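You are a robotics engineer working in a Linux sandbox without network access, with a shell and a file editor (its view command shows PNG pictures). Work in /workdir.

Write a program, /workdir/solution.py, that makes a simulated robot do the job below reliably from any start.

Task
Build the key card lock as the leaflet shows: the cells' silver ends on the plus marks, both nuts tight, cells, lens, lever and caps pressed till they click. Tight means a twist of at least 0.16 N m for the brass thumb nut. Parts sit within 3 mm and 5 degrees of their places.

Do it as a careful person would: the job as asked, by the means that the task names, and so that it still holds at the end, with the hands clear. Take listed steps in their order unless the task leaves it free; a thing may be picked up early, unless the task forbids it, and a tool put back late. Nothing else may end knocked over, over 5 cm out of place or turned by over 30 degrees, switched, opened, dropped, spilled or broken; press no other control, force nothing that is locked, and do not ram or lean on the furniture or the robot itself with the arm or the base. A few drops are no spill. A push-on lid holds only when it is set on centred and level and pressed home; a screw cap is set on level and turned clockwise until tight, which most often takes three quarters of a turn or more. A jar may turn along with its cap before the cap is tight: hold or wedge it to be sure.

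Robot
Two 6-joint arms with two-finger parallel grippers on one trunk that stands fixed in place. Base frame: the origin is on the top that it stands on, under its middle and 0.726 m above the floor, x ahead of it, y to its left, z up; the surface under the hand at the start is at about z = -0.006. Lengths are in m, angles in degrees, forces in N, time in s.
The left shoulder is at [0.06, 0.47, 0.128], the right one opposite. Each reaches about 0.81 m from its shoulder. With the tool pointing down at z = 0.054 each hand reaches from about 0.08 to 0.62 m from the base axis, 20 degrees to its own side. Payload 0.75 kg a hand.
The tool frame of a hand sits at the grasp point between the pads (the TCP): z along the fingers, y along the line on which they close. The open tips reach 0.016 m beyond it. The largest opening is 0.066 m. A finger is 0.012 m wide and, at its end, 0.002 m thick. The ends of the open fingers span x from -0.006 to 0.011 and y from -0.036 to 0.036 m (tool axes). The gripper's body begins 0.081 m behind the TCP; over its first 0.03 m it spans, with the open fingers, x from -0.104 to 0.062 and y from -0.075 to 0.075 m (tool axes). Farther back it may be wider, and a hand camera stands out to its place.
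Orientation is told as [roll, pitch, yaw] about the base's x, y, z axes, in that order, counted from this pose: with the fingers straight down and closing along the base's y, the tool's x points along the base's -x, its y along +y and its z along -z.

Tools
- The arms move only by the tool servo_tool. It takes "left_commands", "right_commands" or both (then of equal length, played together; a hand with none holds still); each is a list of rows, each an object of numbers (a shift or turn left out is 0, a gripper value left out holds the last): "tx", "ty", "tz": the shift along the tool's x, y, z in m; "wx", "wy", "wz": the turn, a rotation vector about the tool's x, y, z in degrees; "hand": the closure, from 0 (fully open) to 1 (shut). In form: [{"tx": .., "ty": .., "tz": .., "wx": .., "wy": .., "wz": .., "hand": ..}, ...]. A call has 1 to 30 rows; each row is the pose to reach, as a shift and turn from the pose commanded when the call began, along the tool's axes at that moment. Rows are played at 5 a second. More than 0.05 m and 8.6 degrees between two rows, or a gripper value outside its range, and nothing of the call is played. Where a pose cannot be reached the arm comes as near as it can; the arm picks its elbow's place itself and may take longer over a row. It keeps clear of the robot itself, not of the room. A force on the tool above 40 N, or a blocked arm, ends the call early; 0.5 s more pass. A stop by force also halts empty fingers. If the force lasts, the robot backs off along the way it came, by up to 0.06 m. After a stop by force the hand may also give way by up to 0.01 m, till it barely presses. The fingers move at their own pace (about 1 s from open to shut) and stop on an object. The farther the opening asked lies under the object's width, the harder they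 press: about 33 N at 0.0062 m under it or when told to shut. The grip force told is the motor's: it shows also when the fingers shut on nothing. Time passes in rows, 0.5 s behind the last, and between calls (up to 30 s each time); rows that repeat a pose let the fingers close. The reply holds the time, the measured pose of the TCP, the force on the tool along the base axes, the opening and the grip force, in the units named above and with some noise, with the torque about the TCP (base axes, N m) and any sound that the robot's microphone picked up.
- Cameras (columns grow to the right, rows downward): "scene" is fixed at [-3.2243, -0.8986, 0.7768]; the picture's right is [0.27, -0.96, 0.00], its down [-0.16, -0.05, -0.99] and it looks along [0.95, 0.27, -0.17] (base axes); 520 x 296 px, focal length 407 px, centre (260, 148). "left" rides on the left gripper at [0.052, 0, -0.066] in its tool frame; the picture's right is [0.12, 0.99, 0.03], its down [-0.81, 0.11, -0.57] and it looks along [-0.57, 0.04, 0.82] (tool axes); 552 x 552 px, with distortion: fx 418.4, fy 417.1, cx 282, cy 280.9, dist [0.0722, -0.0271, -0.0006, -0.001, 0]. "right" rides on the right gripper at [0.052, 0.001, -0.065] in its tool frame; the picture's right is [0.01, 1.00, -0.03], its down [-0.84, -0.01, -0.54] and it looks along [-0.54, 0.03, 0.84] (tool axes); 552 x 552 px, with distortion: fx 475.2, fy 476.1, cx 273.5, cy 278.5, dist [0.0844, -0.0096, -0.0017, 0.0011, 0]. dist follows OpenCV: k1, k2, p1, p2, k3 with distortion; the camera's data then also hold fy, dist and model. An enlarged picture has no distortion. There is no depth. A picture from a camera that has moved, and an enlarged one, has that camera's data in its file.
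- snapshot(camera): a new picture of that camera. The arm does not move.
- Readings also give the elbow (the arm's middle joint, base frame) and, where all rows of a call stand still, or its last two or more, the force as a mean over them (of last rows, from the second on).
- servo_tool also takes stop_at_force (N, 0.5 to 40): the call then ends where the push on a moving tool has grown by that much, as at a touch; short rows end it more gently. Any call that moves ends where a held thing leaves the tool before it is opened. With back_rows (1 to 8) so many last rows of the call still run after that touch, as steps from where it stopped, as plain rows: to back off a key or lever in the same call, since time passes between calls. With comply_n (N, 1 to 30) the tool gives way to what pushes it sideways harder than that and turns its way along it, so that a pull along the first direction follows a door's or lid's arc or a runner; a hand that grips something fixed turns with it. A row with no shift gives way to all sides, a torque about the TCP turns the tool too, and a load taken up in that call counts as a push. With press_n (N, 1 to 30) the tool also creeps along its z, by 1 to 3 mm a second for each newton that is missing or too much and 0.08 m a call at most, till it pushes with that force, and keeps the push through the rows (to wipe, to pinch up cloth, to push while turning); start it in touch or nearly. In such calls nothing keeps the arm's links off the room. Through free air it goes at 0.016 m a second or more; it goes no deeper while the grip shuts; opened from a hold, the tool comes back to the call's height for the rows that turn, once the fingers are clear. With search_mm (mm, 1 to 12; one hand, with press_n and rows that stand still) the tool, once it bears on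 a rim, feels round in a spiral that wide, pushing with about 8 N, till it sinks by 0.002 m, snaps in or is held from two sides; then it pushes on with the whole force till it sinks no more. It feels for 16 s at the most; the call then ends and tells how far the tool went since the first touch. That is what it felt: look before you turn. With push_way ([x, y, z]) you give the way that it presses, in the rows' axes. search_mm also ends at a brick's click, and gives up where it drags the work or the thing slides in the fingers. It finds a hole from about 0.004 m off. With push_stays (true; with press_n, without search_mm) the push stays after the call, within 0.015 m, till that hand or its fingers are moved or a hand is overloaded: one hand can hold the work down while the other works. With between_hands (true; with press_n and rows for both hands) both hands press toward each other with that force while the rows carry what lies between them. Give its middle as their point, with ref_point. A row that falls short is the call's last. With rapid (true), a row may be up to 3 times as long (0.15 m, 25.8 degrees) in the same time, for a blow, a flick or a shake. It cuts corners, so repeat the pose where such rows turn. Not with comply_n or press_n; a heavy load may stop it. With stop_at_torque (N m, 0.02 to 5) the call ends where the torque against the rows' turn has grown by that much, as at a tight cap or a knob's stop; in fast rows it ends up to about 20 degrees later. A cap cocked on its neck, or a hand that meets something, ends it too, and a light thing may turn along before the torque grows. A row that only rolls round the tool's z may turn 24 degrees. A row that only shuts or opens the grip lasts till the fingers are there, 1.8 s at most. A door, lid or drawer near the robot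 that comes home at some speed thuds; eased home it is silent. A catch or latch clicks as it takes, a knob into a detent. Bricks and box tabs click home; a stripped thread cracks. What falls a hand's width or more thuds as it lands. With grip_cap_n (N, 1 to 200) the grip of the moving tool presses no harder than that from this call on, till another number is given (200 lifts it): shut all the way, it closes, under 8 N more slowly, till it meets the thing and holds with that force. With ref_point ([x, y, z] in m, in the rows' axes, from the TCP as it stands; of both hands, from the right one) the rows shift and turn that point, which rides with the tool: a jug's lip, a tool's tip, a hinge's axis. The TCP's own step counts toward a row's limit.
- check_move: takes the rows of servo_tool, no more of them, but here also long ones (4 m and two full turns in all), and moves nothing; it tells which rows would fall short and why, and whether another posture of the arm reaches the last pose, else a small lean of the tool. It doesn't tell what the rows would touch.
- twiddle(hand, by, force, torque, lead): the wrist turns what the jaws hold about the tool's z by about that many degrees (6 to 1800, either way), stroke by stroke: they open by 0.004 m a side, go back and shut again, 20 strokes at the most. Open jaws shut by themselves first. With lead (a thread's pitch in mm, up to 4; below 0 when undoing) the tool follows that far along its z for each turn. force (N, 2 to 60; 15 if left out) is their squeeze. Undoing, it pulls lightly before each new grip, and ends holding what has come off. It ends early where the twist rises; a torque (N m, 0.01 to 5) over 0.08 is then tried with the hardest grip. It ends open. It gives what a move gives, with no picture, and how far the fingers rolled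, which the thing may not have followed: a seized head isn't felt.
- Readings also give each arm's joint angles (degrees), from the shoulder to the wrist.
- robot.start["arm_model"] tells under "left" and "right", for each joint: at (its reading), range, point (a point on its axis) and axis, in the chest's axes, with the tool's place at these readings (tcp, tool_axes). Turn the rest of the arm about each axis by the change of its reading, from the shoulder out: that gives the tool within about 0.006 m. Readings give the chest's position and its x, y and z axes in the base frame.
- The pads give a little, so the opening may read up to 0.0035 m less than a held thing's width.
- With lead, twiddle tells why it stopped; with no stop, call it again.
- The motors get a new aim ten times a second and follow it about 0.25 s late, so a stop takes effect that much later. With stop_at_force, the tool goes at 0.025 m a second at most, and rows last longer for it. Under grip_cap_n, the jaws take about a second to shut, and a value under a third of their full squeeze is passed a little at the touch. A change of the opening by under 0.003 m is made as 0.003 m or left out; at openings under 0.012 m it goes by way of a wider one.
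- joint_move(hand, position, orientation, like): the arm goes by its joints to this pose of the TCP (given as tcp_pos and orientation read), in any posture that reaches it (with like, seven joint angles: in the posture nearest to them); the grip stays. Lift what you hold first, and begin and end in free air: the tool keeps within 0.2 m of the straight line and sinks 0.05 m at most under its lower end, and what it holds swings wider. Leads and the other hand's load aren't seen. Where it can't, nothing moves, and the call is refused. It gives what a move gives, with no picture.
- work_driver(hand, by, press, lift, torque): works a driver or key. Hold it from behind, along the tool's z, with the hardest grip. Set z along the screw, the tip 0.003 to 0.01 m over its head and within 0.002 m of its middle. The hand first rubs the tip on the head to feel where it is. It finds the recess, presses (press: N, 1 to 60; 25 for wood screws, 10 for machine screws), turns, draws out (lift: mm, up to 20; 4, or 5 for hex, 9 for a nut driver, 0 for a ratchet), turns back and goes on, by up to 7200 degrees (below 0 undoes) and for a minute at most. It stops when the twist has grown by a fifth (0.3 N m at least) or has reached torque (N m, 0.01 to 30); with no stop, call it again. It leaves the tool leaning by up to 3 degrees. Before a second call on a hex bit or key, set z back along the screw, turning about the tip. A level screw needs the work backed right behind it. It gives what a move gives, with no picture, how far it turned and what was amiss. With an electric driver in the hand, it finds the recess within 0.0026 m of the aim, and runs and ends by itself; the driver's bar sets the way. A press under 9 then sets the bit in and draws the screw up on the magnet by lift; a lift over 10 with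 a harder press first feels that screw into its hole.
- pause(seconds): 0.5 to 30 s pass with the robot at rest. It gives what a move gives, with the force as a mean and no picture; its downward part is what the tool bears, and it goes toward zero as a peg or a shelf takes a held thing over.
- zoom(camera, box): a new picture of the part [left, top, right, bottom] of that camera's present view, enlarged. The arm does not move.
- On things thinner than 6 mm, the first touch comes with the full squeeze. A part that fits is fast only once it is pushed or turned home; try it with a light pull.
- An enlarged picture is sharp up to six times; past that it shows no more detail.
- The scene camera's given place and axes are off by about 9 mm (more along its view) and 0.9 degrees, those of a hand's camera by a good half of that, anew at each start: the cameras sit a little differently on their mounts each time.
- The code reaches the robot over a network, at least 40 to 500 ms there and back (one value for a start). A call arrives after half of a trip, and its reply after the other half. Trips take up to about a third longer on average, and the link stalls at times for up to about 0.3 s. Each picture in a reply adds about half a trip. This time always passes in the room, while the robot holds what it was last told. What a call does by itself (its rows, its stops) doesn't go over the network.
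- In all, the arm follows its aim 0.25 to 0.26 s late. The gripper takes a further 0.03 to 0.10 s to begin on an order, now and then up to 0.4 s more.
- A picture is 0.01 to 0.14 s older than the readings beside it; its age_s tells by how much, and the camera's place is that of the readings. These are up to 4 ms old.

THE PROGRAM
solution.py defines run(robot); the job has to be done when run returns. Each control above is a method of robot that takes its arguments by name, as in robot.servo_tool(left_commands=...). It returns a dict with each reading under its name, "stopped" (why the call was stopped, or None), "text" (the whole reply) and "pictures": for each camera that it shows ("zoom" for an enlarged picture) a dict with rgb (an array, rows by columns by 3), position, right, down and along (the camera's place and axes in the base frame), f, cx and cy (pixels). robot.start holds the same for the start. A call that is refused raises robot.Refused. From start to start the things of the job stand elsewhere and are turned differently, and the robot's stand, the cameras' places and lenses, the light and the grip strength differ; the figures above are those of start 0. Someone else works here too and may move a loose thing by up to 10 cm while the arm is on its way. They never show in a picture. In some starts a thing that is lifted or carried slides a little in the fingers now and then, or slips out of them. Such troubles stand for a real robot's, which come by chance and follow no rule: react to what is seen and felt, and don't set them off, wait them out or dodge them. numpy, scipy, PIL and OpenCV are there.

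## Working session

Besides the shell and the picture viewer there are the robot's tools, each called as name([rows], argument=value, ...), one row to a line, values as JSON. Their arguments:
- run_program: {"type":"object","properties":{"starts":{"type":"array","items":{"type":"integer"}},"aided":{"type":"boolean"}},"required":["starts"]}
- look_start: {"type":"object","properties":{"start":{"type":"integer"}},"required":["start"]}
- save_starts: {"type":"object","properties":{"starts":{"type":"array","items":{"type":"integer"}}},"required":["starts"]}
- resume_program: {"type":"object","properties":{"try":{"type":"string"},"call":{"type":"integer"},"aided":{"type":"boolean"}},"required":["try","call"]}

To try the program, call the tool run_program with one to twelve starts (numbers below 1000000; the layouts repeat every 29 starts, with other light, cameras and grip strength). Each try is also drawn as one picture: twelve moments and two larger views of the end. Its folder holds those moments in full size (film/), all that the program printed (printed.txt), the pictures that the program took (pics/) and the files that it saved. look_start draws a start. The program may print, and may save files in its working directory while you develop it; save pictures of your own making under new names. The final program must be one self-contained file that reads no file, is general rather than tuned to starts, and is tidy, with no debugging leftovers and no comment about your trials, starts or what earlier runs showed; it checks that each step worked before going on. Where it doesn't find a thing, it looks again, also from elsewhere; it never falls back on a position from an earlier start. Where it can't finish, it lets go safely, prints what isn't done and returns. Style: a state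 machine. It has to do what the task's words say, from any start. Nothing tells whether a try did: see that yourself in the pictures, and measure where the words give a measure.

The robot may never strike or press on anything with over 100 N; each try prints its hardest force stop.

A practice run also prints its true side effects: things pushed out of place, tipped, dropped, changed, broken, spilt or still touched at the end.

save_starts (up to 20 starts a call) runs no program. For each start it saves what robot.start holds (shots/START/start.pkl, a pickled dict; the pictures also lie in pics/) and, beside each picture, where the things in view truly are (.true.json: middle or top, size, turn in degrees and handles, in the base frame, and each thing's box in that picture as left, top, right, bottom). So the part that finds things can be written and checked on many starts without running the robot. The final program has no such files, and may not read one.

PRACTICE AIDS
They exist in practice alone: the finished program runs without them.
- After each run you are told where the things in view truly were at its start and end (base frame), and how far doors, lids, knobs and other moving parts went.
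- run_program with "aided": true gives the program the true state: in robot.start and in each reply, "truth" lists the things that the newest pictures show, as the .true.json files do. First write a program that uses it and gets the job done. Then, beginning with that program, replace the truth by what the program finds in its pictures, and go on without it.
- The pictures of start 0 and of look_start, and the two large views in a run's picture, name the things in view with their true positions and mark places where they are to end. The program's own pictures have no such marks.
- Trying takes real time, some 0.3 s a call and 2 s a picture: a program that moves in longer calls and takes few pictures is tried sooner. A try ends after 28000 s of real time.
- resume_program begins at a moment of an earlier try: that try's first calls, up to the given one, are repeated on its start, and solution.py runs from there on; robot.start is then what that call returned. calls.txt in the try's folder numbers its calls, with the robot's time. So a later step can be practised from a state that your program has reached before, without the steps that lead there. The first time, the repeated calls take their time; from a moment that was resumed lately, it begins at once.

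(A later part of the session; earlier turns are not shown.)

```bash
cd /workdir; cat src/50_arm.py
```

```text
# ---------------------------------------------------------------- arms

DOWN = np.diag([-1.0, 1.0, -1.0])
UPPER_ARM, FOREARM, HAND = np.array([59.55, 0.0, 300.0]), 300.0, 199.74
FLANGE = np.array([[0.0, 0.0, 1.0], [0.0, 1.0, 0.0], [-1.0, 0.0, 0.0]])
JOINT_RANGE = np.array([[-172, -100, 6, -170, 8, -171], [172, 68, 174, 170, 123, 171]]) * DEG
WIDEST = 66.0
TIP, PAD = np.array([3.5, 0.0, 14.5]), np.array([2.5, 0.0, 10.0])
COMPLIANCE = np.array([0.42, 0.17, 0.2, 0.75, 0.4, 2.0]) * DEG
SHOULDER = np.eye(6)[1]
FOOT = np.array([(x, side * y, 52, radius) for x, y, radius in ((-19, 46, 68), (47, 29, 66)) for side in (-1, 1)])
SHORTFALLS = ("out of reach", "robot's body")


class Setback(Exception):
    """A step went otherwise than planned."""


def finger_shape(gap):
    """The outlines of both fingers in the tool's frame."""
    s = Shape()
    for k in (-1, 1):
        y = k * gap / 2
        s.line((-0.5, y, 14.45), (8.3, y, 14.45)).line((-1.85, y + 0.1 * k, 13.45), (-15.8, y + 3.95 * k, -27.55))
        s.line((9.5, y, 13.45), (14.4, y + 15.5 * k, -15.55))
    return s


def finger_hull(gap, side):
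    """The corners of one finger in the tool's frame."""
    corners = np.array([(-1.5, 0, 14.5), (9.4, 0, 14.5), (-22, 5.5, -46), (13, 5.5, -46), (19.5, 33, -46), (-22, 33, -46)])
    return (corners + (0, gap / 2, 0)) * (1, side, 1)


@functools.cache
def hand_balls(gap):
    """Balls (x, y, z, radius) in the tool's frame that fill the fingers, the gripper and its cameras."""
    balls = []
    for h in (0, 2.5, 5, 8, 12, 16, 21, 27, 34, 42, 52, 64, 78):
        for x in np.linspace(-1.5 - 0.4 * h, 9.4 + 0.2 * h, 4):
            for y in np.linspace(0, min(1.5 + 0.45 * h, 24), 2 + (h > 20)) + gap / 2:
                balls += [(x, side * y, 14.5 - h, 0.07 * h) for side in (-1, 1)]
    balls += [(x, y, -97, 21) for x in (-12, 12) for y in range(-64, 65, 16)]
    balls += [(52, 0, -70, 13), (48, 0, -95, 20), (-65, 0, -140, 24)]
    balls += [(x, y, -130, 27) for x in (-90, -108) for y in (-10, 10)]
    return np.array(balls + [(0, 0, z, 45) for z in (-135, -170, -205)])


def as_balls(points, radius=0.0):
    return np.c_[points, np.broadcast_to(radius, len(points))]


def between(balls, others):
    return (norm(balls[:, None, :3] - others[:, :3], axis=2) - balls[:, 3:] - others[:, 3]).min()


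def closure(gap):
    return float(np.clip(1 - gap / WIDEST, 0, 1))


def tool_pose(point, yaw, pitch=0.0, roll=0.0):
    return pose(rot(Z * yaw) @ rot(Y * pitch) @ rot(X * roll) @ DOWN, point)


class Arm:
    """One arm: its kinematics, what it was found to be off by, and motion against its joints' friction."""

    def __init__(self, robot, name):
        self.robot, self.name = robot, name
        self.side = 1 if name == "left" else -1
        start = robot.start
        self.shoulder = 1e3 * np.add(start["arm_model"][name]["point"][1], (0, 0, start["chest position"][2]))
        self.errors = np.zeros(17)
        self.given_mount = np.eye(4)
        self.take(start)
        self.aim = self.before = self.q
        self.sounds = ""
        self.shunned = []
        self.other = None
        picture = start["pictures"][name]
        axes = Rotation.from_matrix(np.transpose([picture[k] for k in ("right", "down", "along")])).as_matrix()
        self.given_mount = inv(self.tool) @ pose(axes, 1e3 * np.array(picture["position"]))

    # Kinematics.

    def chain(self, q):
        """The tool's pose and the joints' axes and places, by the arm's drawing."""
        R, point, axes, points = np.eye(3), self.shoulder, [], []
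        links = ((Z, 0 * X), (Y, UPPER_ARM), (Y, FOREARM * X), (X, 0 * X), (Y, 0 * X), (X, HAND * X))
        for angle, (axis, link) in zip(q - (0, 0, np.pi / 2, 0, 0, 0), links):
            axes.append(R @ axis)
            points.append(point)
            R = R @ rot(axis * angle)
            point = point + R @ link
        return pose(R @ FLANGE, point), np.array(axes), np.array(points)

    def solve(self, T):
        """The joint angles for a pose by the arm's drawing, or None beyond its reach."""
        wrist = T[:3, 3] - HAND * T[:3, 2] - self.shoulder
        far, upper = norm(wrist), norm(UPPER_ARM)
        if not 60 < far < upper + FOREARM:
            return None
        crank = np.arctan2(UPPER_ARM[0], UPPER_ARM[2])
        q0 = np.arctan2(wrist[1], wrist[0])
        q1 = (np.arctan2(norm(wrist[:2]), wrist[2]) - crank
              - np.arccos((upper ** 2 + far ** 2 - FOREARM ** 2) / (2 * upper * far)))
        q2 = np.pi + crank - np.arccos((upper ** 2 + FOREARM ** 2 - far ** 2) / (2 * upper * FOREARM))
        M = (rot(Z * q0) @ rot(Y * (q1 + q2 - np.pi / 2))).T @ T[:3, :3] @ FLANGE.T
        return np.array([q0, q1, q2, np.arctan2(M[1, 0], -M[2, 0]), np.arccos(np.clip(M[0, 0], -1, 1)),
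                         np.arctan2(M[0, 1], M[0, 2])])

    def loads(self, q):
        """The torque of the arm's weight on each joint, in N m."""
        T, axes, points = self.chain(q)
        masses = ((2, 0.8, 0.3 * points[1] + 0.7 * points[2]), (3, 0.7, (points[2] + points[3]) / 2),
                  (6, 0.9, points[3] + T[:3, :3] @ (-10, 0, 90)))
        torque = np.zeros(6)
        for joints, mass, centre in masses:
            lever = (centre - points)[:joints]
            torque[:joints] += 9.81e-3 * mass * (lever[:, 0] * axes[:joints, 1] - lever[:, 1] * axes[:joints, 0])
        return torque

    def deflection(self, q):
        """What the true joint angles exceed their readings by."""
        return DEG * (self.errors[:6] + np.r_[0, 0, 0, self.errors[15:], 0] * self.loads(q))

    def true_pose(self, q):
        return shift(*self.errors[12:15]) @ self.chain(q + self.deflection(q))[0]

    def joints_for(self, T):
        """The readings at which the tool truly has this pose, or None where it cannot."""
        q = self.solve(shift(*-self.errors[12:15]) @ T)
        if q is None:
            return None
        q = q - self.deflection(q - DEG * self.errors[:6])
        return q if np.all((JOINT_RANGE[0] < q) & (q < JOINT_RANGE[1])) else None

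    @property
    def mount(self):
        return self.given_mount @ step(self.errors[6:12] * spread(1, 1, 1, 1))

    @property
    def tool(self):
        return self.true_pose(self.q)

    @property
    def camera(self):
        return self.tool @ self.mount

    def gaze(self, point, distance, yaw, pitch=0.0, roll=0.0):
        """The tool's pose from which the camera has the point in its picture, just clear of the fingers."""
        T = tool_pose(point, yaw, pitch, roll)
        return T @ shift(*-apply(self.mount, (0, -0.12 * distance, distance)))

    def backed(self, tool, height):
        """The tool's pose on its way down to a grip. A rolled tool comes in along its fingers at the last,
        a leaning one keeps the grip in view, and close to the arm's foot it comes from outside."""
        sideways = tool[:3, 1] * tool[2, 1] * min(height, 18)
        sideways += tool[:3, 2] * (1, 1, 0) * max(height - 22, 0) * (abs(tool[2, 0]) > 0.55)
        out = (tool[:3, 3] - self.shoulder) * (1, 1, 0)
        return shift(*height * Z - sideways + unit(out) * np.clip(160 - norm(out), 0, max(height - 30, 0))) @ tool

    def balls(self, q, gap):
        """Balls that fill the hand and the forearm at these readings."""
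        T, _, points = self.chain(q + DEG * self.errors[:6])
        hand = hand_balls(round(gap))
        return np.r_[np.c_[apply(T, hand[:, :3]), hand[:, 3]], as_balls(np.linspace(points[2], points[3], 7), 40)]

    def upper_arm(self, q):
        elbow = self.chain(q)[2][2]
        return as_balls(np.linspace(self.shoulder - 0.1 * (elbow - self.shoulder), elbow, 12), np.linspace(62, 45, 12))

    def own_room(self, q, gap):
        """How far the hand keeps from where the robot does not let it go: its foot and upper arm."""
        hand = hand_balls(round(gap))
        hand = np.c_[apply(self.chain(q - self.lag(q, 0))[0], hand[:, :3]), hand[:, 3]]
        return min(between(hand, FOOT + (*self.shoulder[:2], 0, 0)), between(hand[-30:], self.upper_arm(q)) + 16)

    def sees_past(self, T, point):
        """Whether the camera, at this pose of the tool, sees past the upper arm to the point."""
        balls, line = self.upper_arm(self.solve(T)), np.linspace((T @ self.mount)[:3, 3], point, 15)
        return bool(np.all(norm(line[:, None] - balls[:, :3], axis=2) > balls[:, 3] + 15))

    def levers(self, q, point):
        """How each joint shifts and turns a point of the tool."""
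        T, axes, points = self.chain(q + DEG * self.errors[:6])
        return np.c_[np.cross(axes, apply(T, point) - points), axes]

    def bearing(self, point):
        return np.arctan2(point[1] - self.shoulder[1], point[0] - self.shoulder[0])

    # Readings and commands.

    def take(self, reply):
        """Notes a reply's readings; the joint angles and the tool's pose are blended, as each is rounded."""
        self.reply = reply
        self.gap = 1e3 * reply[f"{self.name}_finger_gap"]
        self.squeeze = reply[f"{self.name}_gripper_force"]
        self.force = np.array(reply[f"{self.name}_ft_force"])
        q = np.delete(reply[f"{self.name}_joint angles"], 2) * DEG * (-self.side, 1, 1, -self.side, 1, -self.side)
        T, axes, points = self.chain(q)
        R = Rotation.from_euler("xyz", reply[f"{self.name}_orientation"], degrees=True).as_matrix() @ DOWN
        J = np.c_[np.cross(axes, T[:3, 3] - points) / 0.2, axes / (0.05 * DEG)].T
        miss = np.r_[(1e3 * np.array(reply[f"{self.name}_tcp_pos"]) - T[:3, 3]) / 0.2,
                     rotvec(R @ T[:3, :3].T) / (0.05 * DEG)]
        self.q = q + np.linalg.solve(J.T @ J + np.eye(6) / (0.04 * DEG) ** 2, J.T @ miss)
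        return reply

    def settle(self, reply, aim, expected=None):
        """Notes the outcome of a motion, and tells whether the expected stop ended it."""
        self.before = self.q
        self.take(reply)
        self.sounds += str(reply.get("heard", ""))
        stop = reply["stopped"] or next((words for words in SHORTFALLS if words in reply["text"]), None)
        self.aim = self.q - 0.8 * self.lag(self.q, 0) if stop else aim
        if stop and not (expected and expected in stop):
            self.shunned += [aim] * ("left the tool" not in stop)
            raise Setback(f"the {self.name} arm stopped: {stop}")
        return bool(stop)

    def play(self, aims, gap=None):
        """Sends the motors through these joint angles, five a second."""
        path, last = [], self.aim
        for aim in aims:
            move = twist_of(inv(self.chain(last)[0]) @ self.chain(aim)[0])
            path += list(np.linspace(last, aim, 2 + int(max(norm(move[:3]) / 42, norm(move[3:]) / (7.5 * DEG))))[1:])
            last = aim
        for start in range(0, len(path), 30):
            back, rows = inv(self.chain(self.aim)[0]), []
            for aim in path[start:start + 30]:
                move = twist_of(back @ self.chain(aim)[0]) / spread(1e3, 1e3, 1, 1)
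                rows.append(dict(zip(("tx", "ty", "tz", "wx", "wy", "wz"), move.tolist())))
                if gap is not None:
                    rows[-1]["hand"] = closure(gap)
            self.settle(self.robot.servo_tool(**{f"{self.name}_commands": rows}), aim)

    def fingers(self, gap):
        self.play([self.aim] * 3, gap)

    def roll(self, angle, pace=23.9, torque=None):
        """Turns the last joint alone to this angle, by pace degrees a row; tells whether the torque stopped it."""
        by = (angle - self.aim[5]) / DEG
        rows = [{"wz": part} for part in np.linspace(0, by, 2 + int(abs(by) / pace))[1:].tolist()]
        stop = {"stop_at_torque": torque} if torque else {}
        reply = self.robot.servo_tool(**{f"{self.name}_commands": rows}, **stop)
        return self.settle(reply, np.r_[self.aim[:5], angle], "torque")

    def lag(self, q, way):
        """What the readings exceed the aim by, once the joints have moved in these directions (-1 to 1)."""
        load = self.loads(q)
        sag = np.array([0, 0.17, 0.1, 0.34, 0.46, 0]) * load + 0.11 * SHOULDER
        friction = np.array([0.14, 0.64 + 0.07 * abs(load[1]), 0.46, 0.1, 0.27, 0.2])
        return DEG * (sag - np.clip(way, -1, 1) * friction)

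    # Motions.

    def swing(self, q):
        """Goes by the joints to these readings, which also makes the motors' aim known."""
        aim = q - self.lag(q, (q - self.q) / (0.2 * DEG))
        T = self.chain(aim)[0]
        like = np.insert(aim / DEG * (-self.side, 1, 1, -self.side, 1, -self.side), 2, 0)
        angles = Rotation.from_matrix(T[:3, :3] @ DOWN).as_euler("xyz", degrees=True)
        try:
            reply = self.robot.joint_move(hand=self.name, position=(T[:3, 3] / 1e3).tolist(),
                                          orientation=angles.tolist(), like=like.tolist())
        except self.robot.Refused:
            self.shunned.append(q)
            raise
        self.settle(reply, aim)
        self.confirm(16)

    def ease(self, stops):
        """Goes gently through these readings."""
        path = [self.q]
        for q in stops:
            a, rows = path[-1], int(np.abs((q - path[-1]) / DEG / (3.5, 2, 3.5, 5, 5, 7)).max()) + 3
            speed = np.minimum(np.minimum(np.arange(rows) + 1, rows - np.arange(rows)), 3)
            path += list(a + np.outer(np.cumsum(speed) / speed.sum(), q - a))
        self.follow(path)
        self.confirm(16)

    def confirm(self, tolerance):
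        """Makes sure that nothing but friction keeps the tool from its aim."""
        q = np.clip(self.q, *(self.aim + self.lag(self.q, way) for way in (1, -1)))
        note("   off", norm((self.true_pose(q) - self.tool)[:3, 3]), norm(self.force))
        if norm((self.true_pose(q) - self.tool)[:3, 3]) > tolerance:
            self.shunned.append(q)
            raise Setback(f"something is in the {self.name} arm's way")

    def reach(self, T):
        q = self.joints_for(T)
        if q is None:
            raise Setback(f"a pose is beyond the {self.name} arm's reach")
        return q

    def glide(self, *poses, pace=12.0):
        """Moves the tool along straight lines through the poses, by about pace mm a row."""
        path, last = [self.q], self.tool
        for T in poses:
            move = twist_of(inv(last) @ T)
            count = 2 + int(max(norm(move[:3]), 150 * norm(move[3:])) / pace)
            path += [self.reach(last @ step(move * np.sin(a) ** 2)) for a in np.linspace(0, np.pi / 2, count + 1)[1:]]
            last = T
        self.follow(path)

    def follow(self, path):
        """Goes through these readings, a row for each, aiming off for sag and friction."""
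        ways = [(path[min(k + 1, len(path) - 1)] - path[max(k - 3, 0)]) / (0.2 * DEG) for k in range(1, len(path))]
        self.play([q - self.lag(q, way) for q, way in zip(path[1:], ways)])

    def rise(self, height):
        """Lifts the tool straight up, as far as the arm reaches."""
        for part in (1, 0.75, 0.5, 0.25):
            T = shift(z=part * height) @ self.tool
            q = self.joints_for(T)
            if q is not None and q[2] > 17 * DEG:
                return self.glide(T)

    def landing(self, point, height):
        """The readings at which a point of the tool gets to this height by the shoulder alone."""
        q = self.q
        for _ in range(2):
            q = q + SHOULDER * (height - apply(self.true_pose(q), point)[2]) / self.levers(q, point)[1, 2]
        return q

    def trim(self, T, point, tolerance=0.35, yaw_tolerance=0.5 * DEG, tries=5):
        """Sets the wrist so that the shoulder alone will bring a point of the tool to where it is at the pose T.

        The joints stick, so each one that is off is shaken into place with a fading swing."""
        goal, bias = apply(T, point), np.zeros(6)
        for _ in range(tries):
            q = self.landing(point, goal[2])
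            there = self.true_pose(q)
            miss = np.r_[(goal - apply(there, point))[:2], rotvec(T @ inv(there))[2]]
            change = np.r_[0, 0, 0, np.linalg.solve(self.levers(q, point)[3:, [0, 1, 5]].T, miss)]
            off = np.abs(change) > np.r_[np.full(5, tolerance / HAND), yaw_tolerance]
            note("   trim", miss / (1, 1, DEG))
            if not off.any():
                return
            q = self.q + change * off
            aim = q - self.lag(q, 0) + bias * off
            self.play([aim + off * k * DEG for k in (1.1, -0.9, 0.7, -0.55, 0.4, -0.2, 0)])
            bias += 0.5 * off * (q - self.q)

    def land(self, point, height, force=0.0):
        """Lowers a point of the tool by the shoulder alone, while friction keeps the other joints in place."""
        q = self.landing(point, height)
        aim = q - self.lag(q, 1) - COMPLIANCE * self.levers(q, point)[:, 2] * force / 1e3
        self.play(np.linspace(self.aim, np.where(SHOULDER, aim, self.aim), 5)[1:])

    def approach(self, T, point, exactly):
        """Brings a point of the tool down to where it is at the pose T."""
        goal = apply(T, point)
        self.glide(shift(z=0.5) @ T, pace=5)
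        self.confirm(8)
        miss = apply(self.tool, point) - goal
        note("  glided", miss)
        if norm(miss[:2]) > (0.7 if exactly else 2.0):
            self.trim(shift(z=miss[2]) @ T, point, 0.5 if exactly else 1.0, 2 * DEG, 3)
        if apply(self.tool, point)[2] > goal[2] + 2:
            self.land(point, goal[2] + 0.5)
        note("  landed", apply(self.tool, point) - goal)

    def bear(self, T, point, force, shake=()):
        """Goes to the pose T and pushes straight down at a point of the tool, then shakes the joints by these angles."""
        q = self.reach(T)
        torque = -self.levers(q, point)[:, 2] * force / 1e3
        aim = q + COMPLIANCE * torque - self.lag(q, (q - self.q) / (0.3 * DEG) + torque)
        self.play([*np.linspace(self.aim, aim, 4)[1:], *(aim + angles for angles in shake), aim])

    def relax(self):
        self.play(np.linspace(self.aim, self.q - self.lag(self.q, -0.4 * SHOULDER), 4)[1:])

    # The camera.

    def look(self):
        """A new picture, with the fingers and arms masked and the camera's true pose attached."""
        view = View(self.robot.snapshot(camera=self.name)["pictures"][self.name])
        view.q, view.gap = self.q, self.gap
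        other = self.other
        view.limbs = np.r_[self.upper_arm(self.q), other.upper_arm(other.q), other.balls(other.q, other.gap)]
        self.register(view)
        return view

    def register(self, view, margin=5):
        view.camera = self.true_pose(view.q) @ self.mount
        view.blocked[:] = 0
        view._responses.clear()
        for side in (-1, 1):
            hull = finger_hull(view.gap, side)
            points = apply(inv(self.mount), np.linspace(hull[[0, 1, 1, 0]], hull[2:], 8).reshape(-1, 3))
            outline = cv2.convexHull(np.clip(view.project(points), -5e3, 5e3).astype(np.int32))
            cv2.fillConvexPoly(view.blocked, outline, 1)
            cv2.polylines(view.blocked, [outline], True, 1, 2 * margin)
        for centre, radius in zip(apply(inv(view.camera), view.limbs[:, :3]), view.limbs[:, 3] + 3):
            if centre[2] > max(radius, 0.82 * norm(centre[:2])):
                cv2.circle(view.blocked, view.project(centre).astype(int).tolist(),
                           int(radius * view.focal[0] / centre[2]), 1, -1)
```

```bash
cd /workdir; cat src/70_plan.py src/55_kit.py
```

```text
# ---------------------------------------------------------------- planning

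HOVER = 55.0
NO_POINTS = np.zeros((0, 3))


@dataclass
class Hold:
    """How a grip is taken at one place: what it costs, the part's pose, and how far the fingers open there."""
    cost: float = np.inf
    T: np.ndarray = None
    gap: float = 0.0


@dataclass
class Move:
    """One carry of a thing, either to its seat or to another place on the table."""
    cost: float = np.inf
    arm: Arm = None
    grip: Grip = None
    source: Hold = None
    target: Hold = None
    thing: Thing = None
    seat: Seat = None


def excess(value, limit, scale):
    return (max(value - limit, 0) / scale) ** 2


def posture_cost(arm, T):
    """How awkward a pose of the tool is for the arm."""
    q = arm.solve(T)
    if q is None:
        return np.inf
    q = q - DEG * arm.errors[:6]
    if np.any(q < JOINT_RANGE[0] + 4 * DEG) or np.any(q > JOINT_RANGE[1] - 4 * DEG):
        return np.inf
    _, _, elbow, twist, wrist, roll = np.abs(q) / DEG
    shunned = sum(25 * np.exp(-excess(norm(q - other), 0, 15 * DEG)) for other in arm.shunned)
    return (excess(45, elbow, 10) + excess(elbow, 150, 8) + excess(twist, 60, 20) + excess(35, wrist, 8)
            + excess(roll, 152, 6) + shunned)


def room_cost(scene, arm, q, gap, without=None, margin=0.0):
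    """How cramped the arm is at these readings."""
    balls = arm.balls(q, gap)
    balls[:, 3] += margin + 6 * (balls[:, 3] > 10)
    above = (balls[:, 2] - balls[:, 3]).min() - scene.table
    return excess(5, scene.clearance(balls, without, 5), 2) + excess(0, above, 1) + excess(7, arm.own_room(q, gap), 1)


class Station:
    """A thing at one pose, and the best way to take each grip on it there."""

    def __init__(self, scene, thing, T, seat=None):
        self.scene, self.thing, self.seat = scene, thing, seat
        self.poses = [T @ likeness for likeness in thing.kind.likenesses()]
        self.postures, self.hold = functools.cache(self.postures), functools.cache(self.hold)

    def tips(self, grip):
        return grip.tipped is not None and self.poses[0][2, 2] > 0.9

    def postures(self, arm, grip):
        found, height = [(np.inf, None)], self.seat.depth + 30 if self.seat else HOVER
        for T in self.poses:
            T = T @ grip.tipped if self.tips(grip) else T
            tool = T @ grip.T
            lean = np.pi - tilt_of(tool)
            if lean < 58 * DEG and (grip.fits or not self.seat):
                found.append(((lean / (10 * DEG)) ** 1.5 + 8 * abs(tool[2, 1]) + posture_cost(arm, tool)
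                              + 0.3 * posture_cost(arm, shift(z=height) @ tool), T))
        return sorted(found, key=first)

    def room(self, arm, grip, T):
        """The best opening of the fingers for a grip at one pose."""
        q, best = arm.joints_for(T @ grip.T), Hold()
        for side, cost in ((3.5, 0), (2, 1)) if self.seat else ((7, 0), (4.5, 1.5), (2.5, 5)):
            if q is not None and cost < best.cost:
                gap = min(grip.width + 2 * side, WIDEST)
                cost += room_cost(self.scene, arm, q, gap, self.thing)
                best = Hold(cost, T, gap) if cost < best.cost else best
        above = arm.backed(T @ grip.T, HOVER)
        sight = as_balls(np.linspace(apply(T @ grip.T, PAD), (above @ arm.mount)[:3, 3], 12)[1:])
        best.cost += 6 * (self.scene.clearance(sight, self.thing, 2) < 2)
        if (q := arm.joints_for(above)) is not None:
            best.cost += room_cost(self.scene, arm, q, 60, self.thing, 4)
        return best

    def hold(self, arm, grip):
        best = Hold()
        for cost, T in self.postures(arm, grip):
            if cost < best.cost:
                hold = self.room(arm, grip, T)
                hold.cost += cost
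                best = min(best, hold, key=price)
        return best


def best_move(arms, source, target, bound=np.inf):
    """The cheapest way from one station to another, if there is one below the bound."""
    best = Move(bound)
    for grip, arm in itertools.product(source.thing.grips, arms):
        if (not source.tips(grip) and grip.cost + source.postures(arm, grip)[0][0] < best.cost
                and grip.cost + source.postures(arm, grip)[0][0] + target.postures(arm, grip)[0][0] < best.cost):
            holds = source.hold(arm, grip), target.hold(arm, grip)
            cost = grip.cost + holds[0].cost + holds[1].cost
            best = min(best, Move(cost, arm, grip, *holds, source.thing, target.seat), key=price)
    return best if best.arm else Move()


def free_places(scene, arms, thing, rest):
    """Stations on the table where the thing could be put down with room all round, and that an arm reaches well."""
    grid = np.array([(x, y, scene.table + 12) for x in range(70, 481, 20) for y in range(-440, 441, 20)])
    room = np.minimum(scene.room(grid, 110, thing), scene.inland(grid))
    left, right = (np.abs(norm(grid[:, :2] - arm.shoulder[:2], axis=1) - 350) for arm in arms)
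    for far in (np.maximum(left, right), *((left, right) if thing.place[1] > 0 else (right, left))):
        worth = room - np.square(np.maximum(far - 100, 0) / 14)
        for _ in range(2):
            point = grid[np.argmax(worth)]
            worth[norm(grid - point, axis=1) < 90] = -np.inf
            for yaw in thing.kind.yaws(45 * DEG) if rest[2, 2] > 0.9 else np.arange(0, TURN, 45 * DEG):
                T = pose(rot(Z * yaw), (*point[:2], scene.table)) @ rest
                if scene.clearance(as_balls(apply(T, thing.kind.shape.core)), thing) > 15:
                    yield Station(scene, thing, T)


def plan_move(scene, arms, thing, seat, detour_cost):
    """The next carry that gets the thing to its seat: straight there, or first to a place for another grip."""

    def via(source, layers, bound):
        if not layers:
            return best_move(arms, source, target, bound)
        best = Move()
        for stop in layers[0]:
            move = best_move(arms, source, stop, bound - detour_cost * len(layers))
            if move.arm:
                move.cost += detour_cost + via(stop, layers[1:], bound - move.cost - detour_cost).cost
                best = min(best, move, key=price)
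                bound = min(bound, best.cost - 1.5)
        return best

    kind, layers = thing.kind, []
    start, target = Station(scene, thing, thing.T), Station(scene, thing, scene.lock @ seat.T, seat)
    chosen = via(start, layers, np.inf)
    rests = [rest for rest in kind.rests if rest is kind.rests[0] or rest[2, :3] @ thing.T[2, :3] > 0.8]
    if kind.odd_grips and kind.axis[2]:
        rests += [kind.lying(angle) for angle in (np.pi / 2, np.pi) if tilt_of(thing.T) > angle - 40 * DEG]
    for rest in rests:
        if chosen.cost > detour_cost * (len(layers) + 1):
            layers.insert(0, list(free_places(scene, arms, thing, rest)))
            chosen = min(chosen, via(start, layers, chosen.cost), key=price)
    return chosen


def raised(arm, q, height):
    """Readings that put the tool higher up, and nearer to the shoulder where it must be."""
    T = arm.true_pose(q)
    inward = unit((arm.shoulder - T[:3, 3]) * (1, 1, 0))
    for pull in (0, 40, -40, 90, -90, 160):
        there = shift(*pull * inward + height * Z) @ T
        if posture_cost(arm, there) < 12 and (found := arm.joints_for(there)) is not None:
            return found
    return tucked(q)


def tucked(q):
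    """Readings with the hand drawn in high above the table, on the same side and with the same roll."""
    return np.r_[q[0], np.array([-20, 105, 0, 95]) * DEG, q[5]]


def passing_room(scene, arm, q, load):
    """How far the arm and its load (points of the tool) keep from everything at these readings."""
    balls = np.r_[arm.balls(q, arm.gap), as_balls(apply(arm.true_pose(q), load))]
    above = (balls[:, 2] - balls[:, 3]).min() - scene.table
    return min(scene.clearance(balls, None, 25), above, arm.own_room(q, arm.gap) + 10)


def way_between(a, b):
    """Readings after a and up to b, so close together that nothing fits between them."""
    return np.linspace(a, b, 3 + int(norm((b - a) * (500, 500, 400, 250, 250, 180)) / 25))[1:]


def may_hurry(scene, arm, q):
    """Whether the way to q is clear even if the shoulder, which bears most, falls behind the other joints."""
    path = way_between(arm.q, q)
    behind = np.minimum(arm.q[1] - path[:, 1], 2 * (path[:, 1] - q[1]))
    behind = np.minimum(behind, 3 * DEG * (arm.loads(arm.q)[1] - 6))
    return all(passing_room(scene, arm, here + lag * SHOULDER, NO_POINTS) > 12
               for here, lag in zip(path, behind) if lag > 0)


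def plan_route(scene, arm, q, load):
    """Readings to pass on the way to q, such that the arm and its load keep clear of things."""

    def routes():
        yield []
        for height in (50, 110, 190):
            ends = [raised(arm, end, height) for end in (arm.q, q)]
            yield from (ends[:1], ends[1:], ends)
            yield [ends[0], tucked(arm.q), tucked(q), ends[1]]

    start, end = (passing_room(scene, arm, here, load) - 2 for here in (arm.q, q))
    best = -np.inf, []
    for route in routes():
        path = np.vstack([way_between(a, b) for a, b in itertools.pairwise([arm.q, *route, q])])
        spare = np.inf
        for k, here in enumerate(path):
            needed = min(18, start + 2 * k, end + 2 * (len(path) - k - 2))
            spare = min(spare, passing_room(scene, arm, here, load) - needed)
            if spare < best[0]:
                break
        best = max(best, (spare, [*route, q]), key=first)
        if spare > 0:
            break
    note("   route", len(best[1]) - 1, best[0])
    return best[1]


# ---------------------------------------------------------------- parts and seats

ALL_ROUND, ACROSS_Y, ACROSS_X = range(0, 360, 15), (0, 180), (90, 270)
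LEANS = (0, 10, -10, 20, -20, 30, -30)
STEEP, FROM_BELOW = (40, -40, 50, -50), (70, -70, 90, -90, 110, -110, 130, -130, 140, -140, 160, -160, 180)


@dataclass(eq=False)
class Grip:
    """The tool's pose in a part's frame, the width it holds, how awkward it is, whether it serves at a seat,
    and how the part is tipped when it is stood on its foot with this grip."""
    T: np.ndarray
    width: float
    cost: float
    fits: bool
    tipped: np.ndarray = None


@dataclass(eq=False)
class Kind:
    """A kind of part. Its colour is given against the table's, and it looks the same when turned by the period.
    The odd grips serve when it has tumbled."""
    name: str
    shape: Shape
    colour: tuple
    clarity: float
    grips: list
    period: float = TURN
    rests: tuple = (np.eye(4),)
    axis: tuple = (0, 0, 1)
    patch: np.ndarray = None
    scattered: bool = True
    odd_grips: list = field(default_factory=list)
    reversible: bool = False

    def yaws(self, pitch):
        """Turns about the vertical that make a difference."""
        return np.arange(0, self.period or TURN * (self.axis[2] == 0) or pitch, pitch)

    def likenesses(self):
        """The turns that leave the part as it is."""
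        return [turn(np.multiply(self.axis, a)) for a in np.arange(0, TURN - 1e-6, self.period or 15 * DEG)]

    def lying(self, angle):
        """How it rests when it is tipped over by this angle."""
        T = turn(Y * angle) @ shift(z=-self.shape.middle[2])
        return shift(z=-apply(T, self.shape.points)[:, 2].min()) @ T

    def nearest(self, T, other):
        """The likeness of the pose T that is turned most like the other pose."""
        angle = rotvec(inv(T) @ other) @ self.axis
        return T @ turn(np.multiply(self.axis, angle - wrap(angle, self.period) if self.period else angle))


@dataclass(eq=False)
class Seat:
    """Where a part belongs in the lock, how far above that it first meets the seat, and what holds it there."""
    kind: Kind
    T: np.ndarray
    depth: float
    host: "Seat" = None
    fastening: str = ""
    found: np.ndarray = None
    fastened: bool = False
    done: bool = False


def squeezed(held, grip):
    """A part's pose in the tool's frame, once the shutting fingers have pushed it to their middle."""
    x, y, z = apply(held @ grip.T, PAD)
    return shift(y=-y) @ held


def make_kit(k):
    """The kinds of part of a kit that is k times the nominal size."""

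    def grips(centre, width, yaws, leans=LEANS, rolls=(0,), cost=0.0, fits=True):
        return [Grip(tool_pose(k * np.array(centre), yaw * DEG, 0, roll * DEG) @ turn(Y * lean * DEG)
                     @ shift(*-PAD - 1.73 * abs(np.sin(2 * lean * DEG)) * Z), k * width, cost, fits)
                for lean in leans for yaw in yaws for roll in rolls]

    def odd(high, low, width, yaws=(0,), from_below=None):
        return (grips(high * Z, width, yaws, STEEP, fits=False)
                + grips(low * Z, width, from_below or yaws, FROM_BELOW, fits=False))

    def cap(name, radius, bore, height, colour, clarity):
        return Kind(name, cap_shape(radius, bore, height), colour, clarity, grips(7 * Z, 2 * radius, [0]), 0,
                    patch=k * (height * Z + 6.5 * np.array([X, Y, 0 * X, -X, -Y])), odd_grips=odd(7.5, 4.5, 2 * radius))

    def ring(name, radius, bore, height, colour, clarity):
        return Kind(name, ring_shape(radius, bore, height), colour, clarity, grips(7 * Z, 2 * radius, [0]), 0,
                    odd_grips=odd(7.5, 4.5, 2 * radius), reversible=True)

    def righting(way, yaw, height, lift):
        """A grip on the lying lever's hub, with one finger beside the bar."""
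        T = tool_pose(k * height * Z, (90 - way * 65) * DEG, 60 * DEG) @ turn(Z * yaw) @ shift(*-PAD)
        return Grip(T, k * 27.8, 0, False, shift(z=lift) @ turn(-Y * way * 17 * DEG, -13.5 * way * k * X))

    along_bar = [grip for y, cost in ((-28, 0), (-60, 5), (-92, 12)) for width, rolls in ((20, [0]), (12.8, (90, -90)))
                 for grip in grips((0, y, 25.4), width, ACROSS_X, LEANS, rolls, cost, False)]
    on_side = [shift(z=13.9 * k) @ turn(X * 2.1 * DEG) @ turn(Y * way * np.pi / 2) @ shift(z=-18 * k) for way in (-1, 1)]
    kinds = [
        Kind("cell", cell_shape(), (0.8, -0.6, -0.35), 0.52,
             grips(0 * Z, 13.9, ACROSS_Y) + grips(0 * Z, 50.3, ACROSS_X, [0], cost=8)
             + [grip for x in (-14, 14) for grip in grips(x * X, 13.9, ACROSS_Y, (0, 25, -25), cost=5, fits=False)],
             0, (shift(z=6.95 * k),), (1, 0, 0), k * np.linspace(-21 * X, -13 * X, 5),
             odd_grips=grips(0 * Z, 13.9, ACROSS_Y, STEEP, fits=False)),
        Kind("hub", hub_shape(), (0.38, -0.72, -0.42), 0.68, grips(13 * Z, 24.8, ALL_ROUND),
             odd_grips=odd(13, 9, 24.8, ALL_ROUND, [yaw for yaw in ALL_ROUND if abs(wrap(yaw, 180)) < 50])),
        Kind("motor", motor_shape(), (0.16, -0.14, 0.3), 0.6,
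             grips((0, -9, 13), 19.7, ACROSS_X) + grips((0, -1, 12), 39.7, ACROSS_Y, cost=4),
             odd_grips=odd(11, 9, 41, ACROSS_Y) + grips((0, -9, 11), 19.7, ACROSS_X, STEEP, fits=False)),
        Kind("board", board_shape(), (-0.46, -0.55, -0.57), 0.65, grips(9.5 * Z, 20, ALL_ROUND),
             odd_grips=odd(5, 2, 44, ACROSS_Y)),
        ring("spring ring", 19.9, 12.85, 10.9, (-0.16, 0.32, -0.3), 0.7),
        ring("coil", 15.9, 10.35, 10.5, (0.69, -0.52, -0.58), 0.72),
        Kind("key cylinder", Shape().tube(8.5, 0.5, 22.7).rect(-0.8, 0.8, -4.2, 4.2, 23), (0.33, -0.65, -0.33), 0.65,
             grips(16 * Z, 17, range(0, 180, 15)), np.pi, odd_grips=odd(14, 10, 17, range(0, 180, 15))),
        Kind("holder", Shape().tube(22, 0, 22), (0.36, -0.39, -0.17), 0.7, [], 0),
        Kind("spindle", spindle_shape(), (0.16, -0.12, 0.0), 0.6, grips(42 * Z, 8, [0]), np.pi / 2, (),
             scattered=False, odd_grips=grips(40 * Z, 8, [0], STEEP) + odd(27, 27, 8), reversible=True),
        Kind("cover", cover_shape(), (0.35, -0.55, -0.15), 0.65, grips(17 * Z, 60, ACROSS_Y), scattered=False),
        Kind("nut", nut_shape(), (0.4, -0.73, -0.37), 0.73, grips(8 * Z, 23.8, [0]), 0, odd_grips=odd(9.5, 7, 23.8)),
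        Kind("lever", lever_shape(), (0.3, -0.5, -0.1), 0.6,
             grips(22 * Z, 27.8, (258, 270, 282)) + grips(22 * Z, 27.8, (78, 90, 102), cost=4)
             + along_bar + [righting(way, *how) for way in (-1, 1) for how in ((0, 5.2, 0.5), (np.pi, 3.8, 3.5))],
             rests=(np.eye(4), *on_side)),
        cap("keyhole cap", 12, 9, 12, (0.15, -0.11, -0.05), 0.56),
        cap("lens", 21, 16, 13, (0.18, -0.12, -1.2), 0.65),
        cap("lever cap", 14, 11.1, 12, (0.47, -0.24, -0.56), 0.66),
    ]
    for kind in kinds:
        kind.shape = kind.shape.scaled(k)
    return {kind.name: kind for kind in kinds}


def make_seats(kit, k, bay_turns):
    """The seats in the leaflet's order."""

    def seat(name, x, z, depth, host=None, fastening="", y=0.0, yaw=0.0):
        return Seat(kit[name], pose(rot(Z * yaw), k * np.array([x, y, z])), k * depth, host, fastening)

    hub, board, cover = seat("hub", HUB_X, 0, 5.9), seat("board", BOARD_X, 3.7, 5.5), seat("cover", 0, -3, 32)
    spindle = seat("spindle", HUB_X, 2, 16, hub)
    lever = seat("lever", HUB_X, 26.5, 29.5, spindle, "click")
    return [*(seat("cell", x, 9.3, 9, None, "click", y, yaw) for (x, y), yaw in zip(BAYS, bay_turns)),
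            hub, seat("motor", MOTOR_X, 0, 6), board,
            seat("spring ring", HUB_X, 5.9, 12, hub), seat("coil", BOARD_X, 5.3, 13.4, board),
            seat("key cylinder", KEY_X, 0, 7.8), spindle, cover,
            seat("nut", -STUD_X, 26.5, 12, None, "thread"), seat("nut", STUD_X, 26.5, 12, None, "thread"),
            lever, seat("keyhole cap", KEY_X, 26.5, 5, cover, "click"), seat("lens", BOARD_X, 26.5, 5, cover, "click"),
            seat("lever cap", HUB_X, 60.5, 5, lever, "click")]
```

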